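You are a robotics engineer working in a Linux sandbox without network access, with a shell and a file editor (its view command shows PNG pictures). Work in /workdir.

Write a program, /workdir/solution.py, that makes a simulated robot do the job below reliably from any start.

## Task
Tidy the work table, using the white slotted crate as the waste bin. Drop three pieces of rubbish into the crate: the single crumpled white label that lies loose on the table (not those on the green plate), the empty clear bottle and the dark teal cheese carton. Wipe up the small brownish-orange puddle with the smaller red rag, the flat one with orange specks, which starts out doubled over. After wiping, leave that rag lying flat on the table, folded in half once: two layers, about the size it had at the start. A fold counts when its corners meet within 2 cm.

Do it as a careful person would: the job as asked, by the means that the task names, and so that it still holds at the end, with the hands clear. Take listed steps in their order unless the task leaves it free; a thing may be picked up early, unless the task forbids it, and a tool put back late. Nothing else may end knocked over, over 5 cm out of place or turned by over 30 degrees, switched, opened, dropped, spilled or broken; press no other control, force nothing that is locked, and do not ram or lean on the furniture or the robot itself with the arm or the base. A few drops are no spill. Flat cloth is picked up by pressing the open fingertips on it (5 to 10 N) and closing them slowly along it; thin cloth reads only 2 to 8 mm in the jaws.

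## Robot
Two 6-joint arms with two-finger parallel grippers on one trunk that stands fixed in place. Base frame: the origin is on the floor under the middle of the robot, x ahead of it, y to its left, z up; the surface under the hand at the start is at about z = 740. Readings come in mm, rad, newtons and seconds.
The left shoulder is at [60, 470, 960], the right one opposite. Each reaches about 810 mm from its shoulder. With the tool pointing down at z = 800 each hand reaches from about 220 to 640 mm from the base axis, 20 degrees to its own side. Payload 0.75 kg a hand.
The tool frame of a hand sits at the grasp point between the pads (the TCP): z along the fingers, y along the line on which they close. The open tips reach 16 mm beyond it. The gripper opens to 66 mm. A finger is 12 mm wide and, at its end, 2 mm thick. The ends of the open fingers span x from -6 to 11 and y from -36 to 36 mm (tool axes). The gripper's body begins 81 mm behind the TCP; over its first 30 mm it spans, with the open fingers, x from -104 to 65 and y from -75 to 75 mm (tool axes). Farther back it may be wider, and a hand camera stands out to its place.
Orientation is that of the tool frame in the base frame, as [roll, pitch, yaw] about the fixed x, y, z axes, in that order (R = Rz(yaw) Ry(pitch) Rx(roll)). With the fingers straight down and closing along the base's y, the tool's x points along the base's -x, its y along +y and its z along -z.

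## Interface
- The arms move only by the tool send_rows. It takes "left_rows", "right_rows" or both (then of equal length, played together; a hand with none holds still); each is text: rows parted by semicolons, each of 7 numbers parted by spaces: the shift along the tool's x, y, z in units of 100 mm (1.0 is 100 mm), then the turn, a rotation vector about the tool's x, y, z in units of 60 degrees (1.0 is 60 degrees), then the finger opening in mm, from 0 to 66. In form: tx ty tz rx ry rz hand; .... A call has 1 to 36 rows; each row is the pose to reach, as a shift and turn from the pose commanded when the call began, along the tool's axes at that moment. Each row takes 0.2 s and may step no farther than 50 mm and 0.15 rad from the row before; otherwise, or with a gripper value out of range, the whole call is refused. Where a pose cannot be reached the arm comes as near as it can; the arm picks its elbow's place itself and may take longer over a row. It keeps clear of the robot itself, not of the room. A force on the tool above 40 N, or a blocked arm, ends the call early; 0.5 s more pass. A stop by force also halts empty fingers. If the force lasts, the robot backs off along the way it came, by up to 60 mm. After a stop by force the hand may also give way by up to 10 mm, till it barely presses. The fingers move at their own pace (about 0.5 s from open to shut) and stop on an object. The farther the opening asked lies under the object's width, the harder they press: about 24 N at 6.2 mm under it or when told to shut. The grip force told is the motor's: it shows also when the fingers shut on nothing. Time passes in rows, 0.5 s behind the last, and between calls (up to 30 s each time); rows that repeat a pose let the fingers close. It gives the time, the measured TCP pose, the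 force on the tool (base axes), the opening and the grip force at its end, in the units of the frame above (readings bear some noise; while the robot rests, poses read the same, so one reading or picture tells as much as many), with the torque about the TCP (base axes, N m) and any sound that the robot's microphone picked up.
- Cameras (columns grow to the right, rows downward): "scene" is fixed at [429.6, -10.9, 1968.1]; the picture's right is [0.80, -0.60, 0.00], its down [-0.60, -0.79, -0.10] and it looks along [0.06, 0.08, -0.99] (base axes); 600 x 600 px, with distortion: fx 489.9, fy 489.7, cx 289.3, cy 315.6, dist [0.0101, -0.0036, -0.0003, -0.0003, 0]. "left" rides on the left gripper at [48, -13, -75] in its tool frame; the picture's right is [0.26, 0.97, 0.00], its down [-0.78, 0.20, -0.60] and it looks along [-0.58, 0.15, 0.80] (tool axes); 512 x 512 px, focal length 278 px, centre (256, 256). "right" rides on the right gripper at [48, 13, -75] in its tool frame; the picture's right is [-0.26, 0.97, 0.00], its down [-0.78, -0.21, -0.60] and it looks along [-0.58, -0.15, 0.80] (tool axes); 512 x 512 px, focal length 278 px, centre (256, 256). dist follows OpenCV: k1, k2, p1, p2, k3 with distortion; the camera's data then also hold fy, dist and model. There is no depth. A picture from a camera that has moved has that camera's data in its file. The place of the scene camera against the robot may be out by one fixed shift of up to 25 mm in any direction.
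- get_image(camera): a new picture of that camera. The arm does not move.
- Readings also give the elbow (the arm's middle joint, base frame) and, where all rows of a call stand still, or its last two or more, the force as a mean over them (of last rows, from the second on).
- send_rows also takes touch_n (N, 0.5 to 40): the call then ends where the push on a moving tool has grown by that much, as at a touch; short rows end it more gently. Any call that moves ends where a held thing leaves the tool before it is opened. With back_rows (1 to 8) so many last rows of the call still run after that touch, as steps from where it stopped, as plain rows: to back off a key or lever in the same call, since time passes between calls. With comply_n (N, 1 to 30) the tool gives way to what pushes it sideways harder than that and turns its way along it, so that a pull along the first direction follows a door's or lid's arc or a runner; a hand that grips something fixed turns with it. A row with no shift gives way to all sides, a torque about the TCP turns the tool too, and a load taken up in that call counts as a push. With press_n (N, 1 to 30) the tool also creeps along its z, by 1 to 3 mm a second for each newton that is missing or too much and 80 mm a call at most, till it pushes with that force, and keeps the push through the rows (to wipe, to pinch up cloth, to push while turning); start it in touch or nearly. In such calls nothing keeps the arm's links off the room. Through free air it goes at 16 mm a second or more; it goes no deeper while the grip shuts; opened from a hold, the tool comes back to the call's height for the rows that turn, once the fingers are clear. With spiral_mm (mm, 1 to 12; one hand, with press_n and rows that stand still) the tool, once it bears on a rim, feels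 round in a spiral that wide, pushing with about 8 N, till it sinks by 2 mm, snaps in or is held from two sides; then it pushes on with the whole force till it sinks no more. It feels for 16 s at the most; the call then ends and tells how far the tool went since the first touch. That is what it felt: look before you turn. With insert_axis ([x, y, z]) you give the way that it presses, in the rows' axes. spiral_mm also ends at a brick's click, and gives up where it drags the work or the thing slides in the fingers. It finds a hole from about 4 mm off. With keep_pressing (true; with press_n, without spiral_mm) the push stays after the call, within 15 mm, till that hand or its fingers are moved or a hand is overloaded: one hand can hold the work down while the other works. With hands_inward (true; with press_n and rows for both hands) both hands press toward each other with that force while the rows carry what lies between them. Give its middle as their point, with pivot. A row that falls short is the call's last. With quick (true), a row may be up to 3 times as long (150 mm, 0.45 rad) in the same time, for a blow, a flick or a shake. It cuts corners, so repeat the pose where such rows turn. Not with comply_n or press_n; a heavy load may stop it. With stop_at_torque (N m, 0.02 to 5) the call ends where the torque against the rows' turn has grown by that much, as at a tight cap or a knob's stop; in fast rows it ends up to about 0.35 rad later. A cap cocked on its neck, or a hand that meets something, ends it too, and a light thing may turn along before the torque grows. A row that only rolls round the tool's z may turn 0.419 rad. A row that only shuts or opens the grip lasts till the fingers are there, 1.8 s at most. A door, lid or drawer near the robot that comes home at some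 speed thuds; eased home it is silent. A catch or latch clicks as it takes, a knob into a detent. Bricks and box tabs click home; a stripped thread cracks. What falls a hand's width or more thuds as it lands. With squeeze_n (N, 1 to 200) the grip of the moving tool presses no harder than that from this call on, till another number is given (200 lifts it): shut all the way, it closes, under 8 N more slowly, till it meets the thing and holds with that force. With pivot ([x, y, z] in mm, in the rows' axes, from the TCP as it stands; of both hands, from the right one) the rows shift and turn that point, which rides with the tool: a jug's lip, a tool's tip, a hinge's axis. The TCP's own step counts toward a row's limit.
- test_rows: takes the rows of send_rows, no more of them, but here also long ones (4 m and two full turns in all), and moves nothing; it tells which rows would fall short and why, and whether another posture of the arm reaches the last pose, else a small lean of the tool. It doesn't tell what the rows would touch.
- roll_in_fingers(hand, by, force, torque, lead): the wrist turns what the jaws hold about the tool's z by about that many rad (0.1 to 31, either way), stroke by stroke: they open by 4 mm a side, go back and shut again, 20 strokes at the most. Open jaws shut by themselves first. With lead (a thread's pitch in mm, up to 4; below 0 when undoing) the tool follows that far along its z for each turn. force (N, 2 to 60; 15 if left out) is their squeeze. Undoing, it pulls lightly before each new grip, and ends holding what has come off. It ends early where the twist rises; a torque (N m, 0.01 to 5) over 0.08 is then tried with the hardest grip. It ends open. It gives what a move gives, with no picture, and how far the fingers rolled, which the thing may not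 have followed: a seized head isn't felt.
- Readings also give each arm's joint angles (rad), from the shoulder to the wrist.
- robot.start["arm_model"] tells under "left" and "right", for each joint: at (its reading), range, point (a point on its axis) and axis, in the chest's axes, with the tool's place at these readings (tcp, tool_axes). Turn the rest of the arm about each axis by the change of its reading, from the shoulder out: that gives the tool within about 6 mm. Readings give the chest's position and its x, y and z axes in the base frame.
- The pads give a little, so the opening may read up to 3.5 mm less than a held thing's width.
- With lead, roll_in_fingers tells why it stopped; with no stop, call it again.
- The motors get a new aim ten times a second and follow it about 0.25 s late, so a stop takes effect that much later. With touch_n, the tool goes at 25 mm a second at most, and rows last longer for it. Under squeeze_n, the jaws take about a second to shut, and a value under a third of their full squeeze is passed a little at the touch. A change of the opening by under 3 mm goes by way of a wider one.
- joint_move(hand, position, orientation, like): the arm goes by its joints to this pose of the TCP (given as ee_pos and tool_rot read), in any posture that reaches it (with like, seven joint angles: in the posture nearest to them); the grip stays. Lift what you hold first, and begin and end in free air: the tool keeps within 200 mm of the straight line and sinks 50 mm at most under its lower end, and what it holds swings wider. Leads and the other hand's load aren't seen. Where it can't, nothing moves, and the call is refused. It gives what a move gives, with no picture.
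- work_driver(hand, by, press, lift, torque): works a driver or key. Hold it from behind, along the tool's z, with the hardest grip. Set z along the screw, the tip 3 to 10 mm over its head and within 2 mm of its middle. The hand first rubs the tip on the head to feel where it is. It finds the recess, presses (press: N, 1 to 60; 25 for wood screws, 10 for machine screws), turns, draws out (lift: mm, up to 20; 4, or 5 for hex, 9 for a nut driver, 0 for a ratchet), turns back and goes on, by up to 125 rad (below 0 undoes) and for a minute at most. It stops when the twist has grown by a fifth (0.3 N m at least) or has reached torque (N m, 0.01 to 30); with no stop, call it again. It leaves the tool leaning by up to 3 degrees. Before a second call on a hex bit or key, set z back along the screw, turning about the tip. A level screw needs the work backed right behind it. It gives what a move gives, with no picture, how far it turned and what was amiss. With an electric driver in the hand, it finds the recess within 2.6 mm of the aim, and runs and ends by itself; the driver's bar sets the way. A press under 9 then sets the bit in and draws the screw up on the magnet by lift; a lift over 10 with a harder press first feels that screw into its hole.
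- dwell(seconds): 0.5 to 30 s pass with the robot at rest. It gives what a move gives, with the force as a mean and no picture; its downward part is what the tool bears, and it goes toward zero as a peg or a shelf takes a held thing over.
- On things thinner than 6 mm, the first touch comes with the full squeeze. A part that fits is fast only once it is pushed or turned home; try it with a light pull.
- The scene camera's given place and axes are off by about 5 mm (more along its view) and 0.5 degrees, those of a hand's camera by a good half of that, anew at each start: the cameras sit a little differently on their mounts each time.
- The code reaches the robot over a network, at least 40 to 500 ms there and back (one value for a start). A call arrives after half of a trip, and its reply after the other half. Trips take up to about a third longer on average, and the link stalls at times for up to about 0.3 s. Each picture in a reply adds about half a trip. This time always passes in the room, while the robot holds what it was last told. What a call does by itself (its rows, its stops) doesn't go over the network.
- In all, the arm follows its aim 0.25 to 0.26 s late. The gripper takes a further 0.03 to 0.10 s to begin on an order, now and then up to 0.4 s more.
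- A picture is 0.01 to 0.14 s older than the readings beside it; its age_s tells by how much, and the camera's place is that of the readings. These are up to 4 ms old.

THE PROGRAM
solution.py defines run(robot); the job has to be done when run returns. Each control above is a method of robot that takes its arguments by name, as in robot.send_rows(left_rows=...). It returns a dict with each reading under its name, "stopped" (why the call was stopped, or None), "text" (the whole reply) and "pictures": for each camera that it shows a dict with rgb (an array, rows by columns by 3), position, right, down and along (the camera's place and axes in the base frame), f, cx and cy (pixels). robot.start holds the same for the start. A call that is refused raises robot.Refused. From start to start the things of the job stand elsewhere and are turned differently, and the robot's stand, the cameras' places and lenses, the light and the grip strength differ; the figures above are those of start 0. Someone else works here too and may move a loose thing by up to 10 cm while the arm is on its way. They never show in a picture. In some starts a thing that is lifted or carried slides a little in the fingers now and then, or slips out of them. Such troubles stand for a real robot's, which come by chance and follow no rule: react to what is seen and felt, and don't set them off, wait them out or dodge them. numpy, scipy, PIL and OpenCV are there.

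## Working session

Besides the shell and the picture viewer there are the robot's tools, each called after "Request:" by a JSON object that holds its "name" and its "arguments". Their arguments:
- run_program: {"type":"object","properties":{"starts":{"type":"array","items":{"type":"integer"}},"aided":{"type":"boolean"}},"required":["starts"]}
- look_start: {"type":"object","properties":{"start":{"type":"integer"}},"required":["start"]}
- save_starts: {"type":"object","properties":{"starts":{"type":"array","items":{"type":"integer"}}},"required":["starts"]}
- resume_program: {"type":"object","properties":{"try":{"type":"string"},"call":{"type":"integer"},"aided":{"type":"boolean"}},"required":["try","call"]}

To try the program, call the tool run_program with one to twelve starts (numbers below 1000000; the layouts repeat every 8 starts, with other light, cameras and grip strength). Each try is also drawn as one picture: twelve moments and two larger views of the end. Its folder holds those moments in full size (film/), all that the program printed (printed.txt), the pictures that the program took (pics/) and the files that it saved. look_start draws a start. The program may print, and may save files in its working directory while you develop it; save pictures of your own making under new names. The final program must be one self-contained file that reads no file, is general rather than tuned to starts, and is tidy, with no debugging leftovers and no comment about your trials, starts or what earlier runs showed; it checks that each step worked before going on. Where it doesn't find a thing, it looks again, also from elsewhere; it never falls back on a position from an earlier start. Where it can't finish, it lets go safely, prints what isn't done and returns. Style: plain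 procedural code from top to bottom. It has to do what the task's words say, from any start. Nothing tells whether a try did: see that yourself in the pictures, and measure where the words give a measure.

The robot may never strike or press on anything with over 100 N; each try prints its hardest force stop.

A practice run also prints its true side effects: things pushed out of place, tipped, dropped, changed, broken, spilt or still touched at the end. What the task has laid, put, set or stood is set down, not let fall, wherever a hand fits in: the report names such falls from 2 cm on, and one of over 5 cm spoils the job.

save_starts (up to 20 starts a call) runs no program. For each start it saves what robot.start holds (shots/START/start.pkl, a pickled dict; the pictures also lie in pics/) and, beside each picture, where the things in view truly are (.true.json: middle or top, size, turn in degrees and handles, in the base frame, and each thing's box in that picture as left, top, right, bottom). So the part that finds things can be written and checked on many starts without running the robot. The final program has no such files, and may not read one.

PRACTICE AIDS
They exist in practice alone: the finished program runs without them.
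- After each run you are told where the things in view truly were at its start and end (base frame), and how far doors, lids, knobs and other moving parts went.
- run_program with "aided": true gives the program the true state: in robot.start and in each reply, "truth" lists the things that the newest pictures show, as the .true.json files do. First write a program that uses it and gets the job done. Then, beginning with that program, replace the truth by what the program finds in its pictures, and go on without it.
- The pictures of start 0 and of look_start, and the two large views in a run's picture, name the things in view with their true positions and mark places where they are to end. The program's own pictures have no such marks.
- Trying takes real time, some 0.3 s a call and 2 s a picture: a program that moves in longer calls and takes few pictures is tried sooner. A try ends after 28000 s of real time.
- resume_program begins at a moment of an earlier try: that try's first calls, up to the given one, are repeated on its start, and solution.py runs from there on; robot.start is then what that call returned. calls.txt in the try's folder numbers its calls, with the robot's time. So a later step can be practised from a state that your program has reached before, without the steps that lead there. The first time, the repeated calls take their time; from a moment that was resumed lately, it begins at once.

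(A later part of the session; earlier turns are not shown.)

```bash
cd /workdir && ls && wc -l p_*.py
```

```text
ba.pkl
ba.py
ba2.pkl
ba2.py
cache.pkl
cal.py
cal_cache.pkl
dbg.py
ed.py
fp.py
info.py
kin.py
last.sh
lg.py
ll.py
lt.py
mk.sh
mkcache.py
mkres.py
mont.py
off.py
old2_p_rag.py
old_p_rag.py
p_job.py
p_motion.py
p_rag.py
p_things.py
p_vision.py
pics
pnp.py
pv.py
rag_cache.pkl
runs
rv.py
shots
solution.py
start0
t1.py
t2.py
t3.py
t4.py
t5.py
t6.py
t7.py
t8.py
tc.py
tc2.py
tc3.py
tm.py
tm2.py
ts.py
ts2.py
tv.py
v
vis.py
x.py
x_lab.py
x_rag.py
x_recover.py
xlib.py
  425 p_job.py
  253 p_motion.py
  249 p_rag.py
  156 p_things.py
  271 p_vision.py
 1354 total
```

```bash
cd /workdir && cat p_motion.py p_vision.py
```

```text
"""Tidy the work table: bin the rubbish, wipe up the puddle, leave the rag folded.

Lengths are in mm and angles in degrees, in the robot's base frame. A pose is a 4 x 4 matrix.
"""
import itertools

import cv2
import numpy as np
from scipy.ndimage import binary_fill_holes
from scipy.optimize import least_squares
from scipy.spatial.transform import Rotation

TABLE = 740.0
TIP = 16.0                      # the fingertips lie this far beyond the TCP
OPEN = 66.0
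UPPER_ARM, FOREARM, HAND = 305.8, 300.0, 200.0
JOINT_LOW = np.radians([-170, -85, 12, -100, 14, -170])
JOINT_HIGH = np.radians([170, 80.5, 162, 100, 124, 170])
CRATE, CRATE_INSIDE = (461.0, 323.0), (415.0, 280.0)        # sides of its rim and of its floor
CRATE_FLOOR, CRATE_TOP = TABLE + 6, TABLE + 145
BOTTLE_TOP, BOTTLE_AXIS = TABLE + 157, TABLE + 24           # standing and lying
HANDLES = (0.43, 0.55, 0.31, 0.7, 0.84)     # how far along the fold the upper layer may be pinched
CARTON_FACES = ((122, 58, 35), (122, 35, 58), (58, 35, 122))    # sides of the top face, and its height
SAFE = 955.0                    # a hand at this height passes over all on the table
STAND_EDGE = 188.0              # the robot's own stand overhangs the table this far
WORK_MIDDLE, WORK_HALF = np.array([430.0, 90.0]), (270, 440)
CRATE_AREA_MIDDLE, CRATE_AREA_HALF = np.array([650.0, 200.0]), (260, 420)
DOWN = np.array([0.0, 0.0, -1.0])

STATE = {}                      # the robot, its last reply, and what is known of each arm
KNOWN = {}                      # where the things are


class Trouble(Exception):
    """A step cannot be done."""


# ---------------------------------------------------------------- geometry

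def heading(angle):
    return np.array([np.cos(np.radians(angle)), np.sin(np.radians(angle))])


def bearing(vector):
    return np.degrees(np.arctan2(vector[1], vector[0]))


def wrap(angle, period=360):
    return (angle + period / 2) % period - period / 2


def length(vector):
    return float(np.linalg.norm(vector))


def turning(vector):
    return Rotation.from_rotvec(vector, degrees=True).as_matrix()


def make_pose(point, axes):
    pose = np.eye(4)
    pose[:3, :3], pose[:3, 3] = axes, point
    return pose


def pose_at(xy, z, yaw, lean=(0, 0)):
    """Fingers down, hand camera looking along `yaw`; the fingers then lean along the vector `lean`."""
    axes = turning([lean[1], -lean[0], 0]) @ turning([0, 0, yaw]) @ np.diag([-1.0, 1.0, -1.0])
    return make_pose([xy[0], xy[1], z], axes)


def shifted(pose, xy=(0, 0), z=0):
    return make_pose(pose[:3, 3] + [xy[0], xy[1], z], pose[:3, :3])


def joints(hand, pose):
    """Waist, upper arm, elbow and wrist angles for a pose, or None where the arm cannot take it."""
    axes = STATE[hand]['twist'].T @ pose[:3, :3]
    x, y, z = pose[:3, 3] - HAND * axes[:, 2] - STATE[hand]['shoulder']
    cosine = (x * x + y * y + z * z - UPPER_ARM ** 2 - FOREARM ** 2) / (2 * UPPER_ARM * FOREARM)
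    if abs(cosine) > np.cos(JOINT_LOW[2]):
        return None
    bend = np.arccos(cosine)
    upper = np.arctan2(np.hypot(x, y), z) - np.arctan2(FOREARM * np.sin(bend), UPPER_ARM + FOREARM * cosine)
    waist = np.arctan2(y, x)
    wrist = Rotation.from_euler('ZY', [waist, upper + bend]).inv() * Rotation.from_matrix(axes)
    angles = np.r_[waist, upper, bend, wrist.as_euler('ZYZ')]
    return angles if np.all((angles > JOINT_LOW) & (angles < JOINT_HIGH)) else None


def pose_of_joints(hand, angles):
    waist, upper, bend = angles[:3]
    forearm = Rotation.from_euler('ZY', [waist, upper + bend])
    tool = forearm * Rotation.from_euler('ZYZ', angles[3:])
    point = (Rotation.from_euler('ZY', [waist, upper]).apply([0, 0, UPPER_ARM])
             + forearm.apply([0, 0, FOREARM]) + tool.apply([0, 0, HAND]))
    return make_pose(STATE[hand]['shoulder'] + point, STATE[hand]['twist'] @ tool.as_matrix())


def outward(hand, xy):
    return bearing(np.asarray(xy) - STATE[hand]['shoulder'][:2])


def can_reach(hand, pose, spare):
    """Whether the arm can take the pose, and one a little farther out and lower too."""
    farther = shifted(pose, spare * heading(outward(hand, pose[:2, 3])), -spare)
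    return joints(hand, pose) is not None and joints(hand, farther) is not None


def within_reach(hand, xy, z, yaw, spare=14):
    """The pose at this place with the least outward lean that leaves some reach to spare."""
    for lean in range(0, 56, 2):
        pose = pose_at(xy, z, yaw, lean * heading(outward(hand, xy)))
        if can_reach(hand, pose, spare):
            return pose
    return None


# ---------------------------------------------------------------- motion

def begin(robot):
    STATE.update(robot=robot, reply=robot.start, white={})
    KNOWN.clear()
    KNOWN['binned'] = []
    for hand in ('left', 'right'):
        shoulder = np.add(robot.start['chest position'], robot.start['arm_model'][hand]['point'][1])
        STATE[hand] = {'shoulder': shoulder, 'twist': np.eye(3), 'mount': np.zeros(3), 'lag': np.zeros(3),
                       'grip': width(hand), 'brightest': 0}
        STATE[hand]['aim'] = measured(hand)


def measured(hand):
    axes = Rotation.from_euler('xyz', STATE['reply'][hand + '_tool_rot']).as_matrix()
    return make_pose(STATE['reply'][hand + '_ee_pos'], STATE[hand]['twist'] @ axes)


def place(hand):
    return np.array(STATE['reply'][hand + '_ee_pos'])


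def width(hand):
    return STATE['reply'][hand + '_grip_width']


def aim(hand):
    return STATE[hand]['aim']


def play(hand, poses, grip=None, hold=0, **options):
    """Send the hand through the poses while the fingers go to `grip`. True if nothing stopped it."""
    arm = STATE[hand]
    grips = np.linspace(arm['grip'], arm['grip'] if grip is None else grip, len(poses) + 1)[1:]
    steps = list(zip(poses, grips)) + [(poses[-1], grips[-1])] * hold
    sunk = 0.0
    for first in range(0, len(steps), 24):
        batch = [(shifted(pose, z=sunk), opening) for pose, opening in steps[first:first + 24]]
        axes = arm['twist'].T @ arm['aim'][:3, :3]
        rows = [np.r_[axes.T @ (pose - arm['aim'])[:3, 3] / 100,
                      Rotation.from_matrix(arm['aim'][:3, :3].T @ pose[:3, :3]).as_rotvec(degrees=True) / 60,
                      np.clip(opening, 0, OPEN)] for pose, opening in batch]
        if 'press_n' in options:
            options['insert_axis'] = (axes.T @ DOWN).tolist()
        text = ';'.join(' '.join(f'{value:.5f}' for value in row) for row in rows)
        reply = STATE['reply'] = STATE['robot'].send_rows(**{hand + '_rows': text}, **options)
        arm['aim'], arm['grip'] = batch[-1]
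        if reply['stopped'] or 'out of reach' in reply['text']:
            arm['aim'] = measured(hand)
            return False
        if 'press_n' in options:
            creep = place(hand)[2] - 16 - arm['aim'][2, 3]      # pressing leaves the aim under the hand
            arm['aim'], sunk = shifted(arm['aim'], z=creep), sunk + creep
    return True


def slide(hand, goal, grip=None, step=30, rows=1, **options):
    """Move in a straight line, at most `step` mm a row."""
    start = aim(hand)
    shift = (goal - start)[:3, 3]
    turn = Rotation.from_matrix(goal[:3, :3] @ start[:3, :3].T).as_rotvec(degrees=True)
    count = int(np.ceil(max(rows, length(shift) / step, length(turn) / 7)))
    poses = [make_pose(start[:3, 3] + share * shift, turning(share * turn) @ start[:3, :3])
             for share in np.arange(1, count + 1) / count]
    return play(hand, poses, grip, **options)


def nudge(hand, xy=(0, 0), z=0, **options):
    return slide(hand, shifted(aim(hand), xy, z), **options)


def swing(hand, goal, grip=None, step=40):
    """Move through free air by the joints, no lower than the straight line."""
    first, last = joints(hand, aim(hand)), joints(hand, goal)
    if first is None or last is None:
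        return slide(hand, goal, grip, step)
    for count in range(1, 200):
        poses = [aim(hand)]
        for share in np.arange(1, count + 1) / count:
            pose = pose_of_joints(hand, first + share * (last - first))
            poses.append(shifted(pose, z=max(0, aim(hand)[2, 3] * (1 - share) + goal[2, 3] * share - pose[2, 3])))
        if all(length((b - a)[:3, 3]) < step and length((b - a)[:3, :3]) < 0.19 for a, b in zip(poses, poses[1:])):
            break
    return play(hand, poses[1:], grip)


def settle(hand, point, across=1.5, upright=4):
    """The soft joints trail their aim: move the aim until the readings show the point."""
    for _ in range(5):
        miss = point - place(hand)
        if abs(miss[2]) < upright:
            miss[2] = 0
            if length(miss) < across:
                return True
        if not nudge(hand, miss[:2], miss[2]):
            break
    return length(point - place(hand)) < 3 * upright


def press(hand, force):
    """Creep straight down until the fingertips bear with this force."""
    for turn in range(5):
        height = place(hand)[2]
        nudge(hand, rows=8, press_n=force)
        if turn and abs(place(hand)[2] - height) < 0.7:
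            break


def rise(hand, height, **options):
    """Let off the sideways lag of the joints, then go straight up."""
    here = place(hand)
    slide(hand, make_pose([here[0], here[1], aim(hand)[2, 3]], aim(hand)[:3, :3]))
    return slide(hand, make_pose(here + [0, 0, height + 8], aim(hand)[:3, :3]), **options)


def tips_on(xy, z, yaw, lean=(0, 0)):
    """The pose that puts the middle of the fingertips at this place."""
    pose = pose_at(xy, z, yaw, lean)
    return make_pose(pose[:3, 3] - TIP * pose[:3, 2], pose[:3, :3])


def come_down(hand, pose, clearance, within=1.5):
    """Arrive this far above the pose. Coming in along the same slope each time, the joints trail alike."""
    arm, out = STATE[hand], outward(hand, pose[:2, 3])
    run_in = -14 * heading(out) + 10 * heading(out + 90)
    for _ in range(4):
        goal = shifted(pose, arm['lag'][:2], clearance + arm['lag'][2])
        slide(hand, shifted(goal, run_in, 42))
        if not slide(hand, goal, step=15):
            return False
        miss = pose[:3, 3] + [0, 0, clearance] - place(hand)
        arm['lag'] = np.clip(arm['lag'] + miss, -16, 16)
        if length(miss[:2]) < within and abs(miss[2]) < 7:
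            break
    return True


# ---------------------------------------------------------------- cameras

def look(camera):
    """Take a picture. Its colours are scaled so that the table's white is 1."""
    picture = STATE['robot'].get_image(camera=camera)['pictures'][camera]
    colours = np.float32(picture['rgb'])
    view = {'camera': camera, 'position': np.array(picture['position']),
            'axes': np.array([picture['right'], picture['down'], picture['along']]),
            'lens': np.array([[picture['f'], 0, picture['cx'] - 0.5],
                              [0, picture.get('fy', picture['f']), picture['cy'] - 0.5], [0, 0, 1]]),
            'dist': np.array(picture.get('dist', np.zeros(5)), float), 'colours': colours}
    if camera != 'scene':
        view.update(tcp=place(camera), tool=STATE[camera]['twist'].T @ measured(camera)[:3, :3])
    if camera not in STATE['white']:
        samples = from_above(view, plot([430, 0], 230, 5)) if camera == 'scene' else colours[::4, ::4]
        samples = samples[np.isfinite(samples[..., 0])]
        darkest = samples.min(axis=1)
        STATE['white'][camera] = np.median(samples[darkest >= np.percentile(darkest, 70)], axis=0)
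    view['colours'] = colours / STATE['white'][camera]
    if camera != 'scene':
        if width(camera) > OPEN - 1:
            STATE[camera]['brightest'] = np.maximum(STATE[camera]['brightest'], view['colours'].max(axis=2))
        hide_fingers(view, width(camera))
    return view


def hide_fingers(view, opening):
    tool = STATE[view['camera']]['twist'] @ view['tool']
    sections = ((TIP, (-7, 10), (-1, 4)), (-48, (-30, 20), (-1, 44)), (-76, (-60, -5), (-1, 50)))
    for side in (1, -1):
        corners = [[x, side * (opening / 2 + y), z] for z, xs, ys in sections for x in xs for y in ys]
        hull = cv2.convexHull(np.int32(pixels(view, view['tcp'] + corners @ tool.T)))
        cv2.fillConvexPoly(view['colours'], hull, (np.nan,) * 3)


def stance(view):
    """Place and axes of the camera, put right by what has been learnt of its arm."""
    if view['camera'] == 'scene':
        return view['position'], view['axes']
    arm = STATE[view['camera']]
    lever = view['position'] - view['tcp'] + view['tool'] @ arm['mount']
    return view['tcp'] + arm['twist'] @ lever, view['axes'] @ arm['twist'].T


def pixels(view, points):
    position, axes = stance(view)
    x, y, depth = np.moveaxis((points - position) @ axes.T, -1, 0)
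    depth = np.where(depth > 10, depth, np.nan)
    x, y = x / depth, y / depth
    square = x * x + y * y
    scale = 1 + square * (view['dist'][0] + square * view['dist'][1])
    return np.stack([x * scale, y * scale], axis=-1) * np.diag(view['lens'])[:2] + view['lens'][:2, 2]


def plot(middle, half, step, angle=0):
    """A grid of places round `middle`. Its columns run along the heading `angle`."""
    half = np.broadcast_to(half, 2)
    along, across = np.meshgrid(np.arange(-half[0], half[0], step), np.arange(-half[1], half[1], step))
    return middle + along[..., None] * heading(angle) + across[..., None] * heading(angle + 90)


def search_grid(middle, half):
    """The spacing and the grid for a search: coarse for the whole table, fine for a part of it."""
    step = 1.5 if np.max(half) > 300 else 0.75
    return step, plot(middle, half, step)


def from_above(view, grid, z=TABLE):
    """The colours that the view has at the grid's places at height z; NaN outside the picture."""
    points = np.dstack([grid, np.broadcast_to(z, grid.shape[:2])])
    where = np.nan_to_num(pixels(view, points), nan=-9).clip(-9, 9999).astype(np.float32)
    return cv2.remap(view['colours'], where, None, cv2.INTER_LINEAR, borderValue=(np.nan,) * 3)


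def blur(image, sigma):
    """Smooth the part of the image that was seen."""
    seen = np.isfinite(image)
    total, weight = (cv2.GaussianBlur(np.float32(part), (0, 0), sigma) for part in (np.nan_to_num(image), seen))
    return np.where(seen, total / (weight + 1e-6), np.nan).astype(np.float32)


def disc(radius):
    return cv2.getStructuringElement(cv2.MORPH_ELLIPSE, (2 * int(radius) + 1,) * 2)


def grown(mask, radius):
    """The mask grown by so many cells, or shrunk if the radius is negative."""
    return (cv2.dilate if radius > 0 else cv2.erode)(np.uint8(mask), disc(abs(radius))) > 0


def patches(mask, grid):
    """The mask's connected parts with their holes filled, largest first."""
    cell = length(grid[0, 1] - grid[0, 0]) ** 2
    found = []
    for contour in cv2.findContours(np.uint8(mask), cv2.RETR_EXTERNAL, cv2.CHAIN_APPROX_NONE)[0]:
        if len(contour) > 8:
            inside = cv2.drawContours(np.zeros(mask.shape, np.uint8), [contour], 0, 1, -1) > 0
            outline = np.float32(grid[contour[:, 0, 1], contour[:, 0, 0]])
            middle, sides, angle = cv2.minAreaRect(outline)
            found.append({'mask': inside, 'outline': outline, 'area': inside.sum() * cell,
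                          'middle': np.array(middle), 'centre': grid[inside].mean(axis=0),
                          'long': max(sides), 'short': min(sides),
                          'angle': angle if sides[0] > sides[1] else angle + 90})
    return sorted(found, key=lambda patch: -patch['area'])


def surround(patch, step, inner, outer):
    """The mask of the band between these two distances from a patch."""
    distance = step * cv2.distanceTransform(np.uint8(~patch['mask']), cv2.DIST_L2, 3)
    return (distance > inner) & (distance < outer)


def watch_pose(hand, xy, z, height, yaw):
    """The pose that shows a place, clear of the fingers, from a camera that high above it."""
    out = heading(outward(hand, xy))
    for lean in range(0, 56, 2):
        axes = pose_at(xy, z, yaw, lean * out)[:3, :3]
        sight = axes @ [-0.135, 0, 1]
        pose = make_pose(np.r_[xy, z] + sight * height / sight[2] - axes @ [48, 0, -75], axes)
        if can_reach(hand, pose, 10):
            return pose
    return None


def across_picture(hand, xy, angle):
    """The outward yaw that lays a line of this heading across the hand camera's picture."""
    out = outward(hand, xy)
    return out + wrap(angle + (105 if hand == 'right' else 75) - out, 180)


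def find_fingertips(view):
    """Learn how the camera sits on its mount from the open fingertips, which are dark in all its pictures."""
    arm = STATE[view['camera']]
    finger = grown(grown(blur(arm['brightest'], 0.8) < 0.55, -1), 1)
    rows, columns = np.nonzero(finger)
    dark = np.c_[columns, rows]
    tips = view['tcp'] + np.array([[6, -OPEN / 2, TIP], [6, OPEN / 2, TIP]]) @ (arm['twist'] @ view['tool']).T
    seen = []
    for expected, inward in zip(pixels(view, tips), (1, -1)):
        near = dark[np.linalg.norm(dark - expected, axis=1) < 36]
        if not 150 < len(near) < 2600:
            return
        seen.append(near[np.argmax(near @ [0.7 * inward, -1])])

    def miss(mount):
        arm['mount'] = mount
        return np.r_[(pixels(view, tips) - seen).ravel(), 0.3 * mount]

    before = arm['mount']
    fit = least_squares(miss, np.zeros(3))
    arm['mount'] = fit.x if np.abs(fit.fun[:4]).max() < 4 and length(fit.x) < 13 else before


def level(hand, views, thing, finder, shade, border, slope):
    """Learn the hand's true tilt from two views of a flat thing: a tilt strains one against the other.

    The piece that is compared reaches `border` beyond the thing, whose top sinks by `slope` across it.
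    """
    arm = STATE[hand]
    before, match = arm['twist'], 0
    offsets = plot(np.zeros(2), np.array([thing['long'], thing['short']]) / 2 + border + 16, 0.5, thing['angle'])
    z = thing['z'] + slope * offsets @ heading(thing['angle'] + 90)
    for _ in range(3):
        found = [finder(view, thing['middle'], thing['long'] / 2 + 80) for view in views]
        if not all(found):
            break
        first, second = (np.nan_to_num(shade(from_above(view, seen[0]['middle'] + offsets, z)))
                         for view, seen in zip(views, found))
        first = first[32:-32, 32:-32]
        shift = cv2.minMaxLoc(cv2.matchTemplate(second, first, cv2.TM_CCOEFF_NORMED))[3]
        warp = np.float32([[1, 0, shift[0]], [0, 1, shift[1]]])
        try:
            match, warp = cv2.findTransformECC(first, second, warp, cv2.MOTION_AFFINE, (3, 80, 1e-6), None, 5)
        except cv2.error:
            match = 0
            break
        one, other = (stance(view)[0] for view in views)
        strain = complex(warp[0, 0] - warp[1, 1], warp[0, 1] + warp[1, 0]) * complex(*heading(2 * thing['angle']))
        tilt = np.degrees(1) * strain * ((one[2] + other[2]) / 2 - thing['z']) / complex(*(other - one)[:2])
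        arm['twist'] = turning([tilt.imag, -tilt.real, 0]) @ arm['twist']
    if match < 0.85 or arm['twist'][2, 2] < np.cos(np.radians(9)):
        arm['twist'] = before
        return False
    arm['aim'] = make_pose(arm['aim'][:3, 3], arm['twist'] @ before.T @ arm['aim'][:3, :3])
    return True


# ---------------------------------------------------------------- rag and puddle

def redness(colours):
    return (colours[..., 0] - colours[..., 1:].max(axis=-1)) / (colours[..., 0] + 0.1)


def tan(colours):
    return (colours[..., 0] - colours[..., 2]) / (colours[..., 0] + 0.1)


def find_rag(view, middle, half):
    """Flat red rags, smallest first: the outline, and the end and heading of the straight, folded edge."""
    _, grid = search_grid(middle, half)
    colours = from_above(view, grid, TABLE + 3)
    found = []
    for patch in patches(grown(grown(redness(colours) > 0.4, -2), 2), grid):
        if 7000 < patch['area'] < 24000 and 150 < patch['long'] < 260 and patch['short'] < 125:
            outline = patch['outline']
            sides = []
            for angle in (patch['angle'], patch['angle'] + 180):
                depth = outline @ heading(angle - 90)
                sides.append((outline[depth < depth.min() + 6], angle))
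            edge, angle = max(sides, key=lambda side: len(side[0]))
            line = cv2.fitLine(edge, cv2.DIST_HUBER, 0, 0.01, 0.01).ravel()
            angle += wrap(bearing(line) - angle, 180)
            along, across = heading(angle), heading(angle - 90)
            origin = line[2:] + along * ((outline - line[2:]) @ along).min()
            found.append(dict(patch, angle=angle, along=along, across=across, origin=origin, z=TABLE + 3))
    return sorted(found, key=lambda rag: rag['area'])


def bare(colours):
    """Where the colours are those of the bare table, in light or in shade."""
    return (np.ptp(colours, axis=-1) < 0.1) & (colours.min(axis=-1) > 0.55)


def find_puddle(view, middle, half):
    """Small brownish patches that have bare table round them, nearest first."""
    step, grid = search_grid(middle, half)
    colours = blur(from_above(view, grid), 1)
    wet = (tan(colours) > 0.09) & (redness(colours) > -0.02) & (redness(colours) < 0.25) & (colours[..., 1] > 0.35)
    found = []
    for patch in patches(grown(grown(grown(wet, 3 / step), -5 / step), 2 / step), grid):
        if 500 < patch['area'] < 4000 and patch['long'] < 90:
            if bare(colours)[surround(patch, step, 6, 14)].mean() > 0.6:
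                found.append(dict(patch, z=TABLE))
    return sorted(found, key=lambda patch: length(patch['middle'] - middle))


def flap_edge(view, grid):
    """The free edge of the rag's upper layer, a thin dark line along the grid: rows of x, y."""
    colours = from_above(view, grid, TABLE + 3)
    cloth = grown(redness(colours) > 0.2, -5)
    speck = grown(redness(blur(colours, 1)) < np.median(redness(colours)[cloth]) - 0.05, 2)
    weight = np.float32(cloth & ~speck)
    light = weight * np.log(np.nan_to_num(colours[..., 0]) + 0.02)
    wide, thin = (cv2.GaussianBlur(light, (0, 0), 3, sigmaY=sigma)
                  / (cv2.GaussianBlur(weight, (0, 0), 3, sigmaY=sigma) + 1e-3) for sigma in (6, 1.2))
    score = np.clip((wide - thin) * weight, -0.01, 0.03)
    steps = np.zeros(score.shape, int)
    total = score[:, 0]
    for column in range(1, score.shape[1]):
        options = np.stack([np.r_[-9, total[:-1]] - 0.003, total, np.r_[total[1:], -9] - 0.003])
        steps[:, column], total = options.argmax(axis=0) - 1, options.max(axis=0) + score[:, column]
    row, edge = int(total.argmax()), []
    for column in range(score.shape[1] - 1, -1, -1):
        if cloth[row, column]:
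            edge.append(grid[row, column])
        row += steps[row, column]
    return np.array(edge[::-1])


def drift(old, new, spot, z, shade):
    """How far what lies round a spot is in the new view from where the old one has it; None if unlike."""
    around, near = (blur(shade(from_above(view, plot(spot, half, 0.5), z)), 1.5)
                    for view, half in ((old, 95), (new, 60)))
    seen = grown(np.isfinite(near), -3)
    if seen.sum() < 5000:
        return None
    cost = cv2.matchTemplate(np.nan_to_num(around), np.nan_to_num(near), cv2.TM_SQDIFF, mask=np.float32(seen))
    least, _, where, _ = cv2.minMaxLoc(cost / seen.sum())
    return 35 - 0.5 * np.array(where) if least < 0.3 * near[seen].var() else None
```

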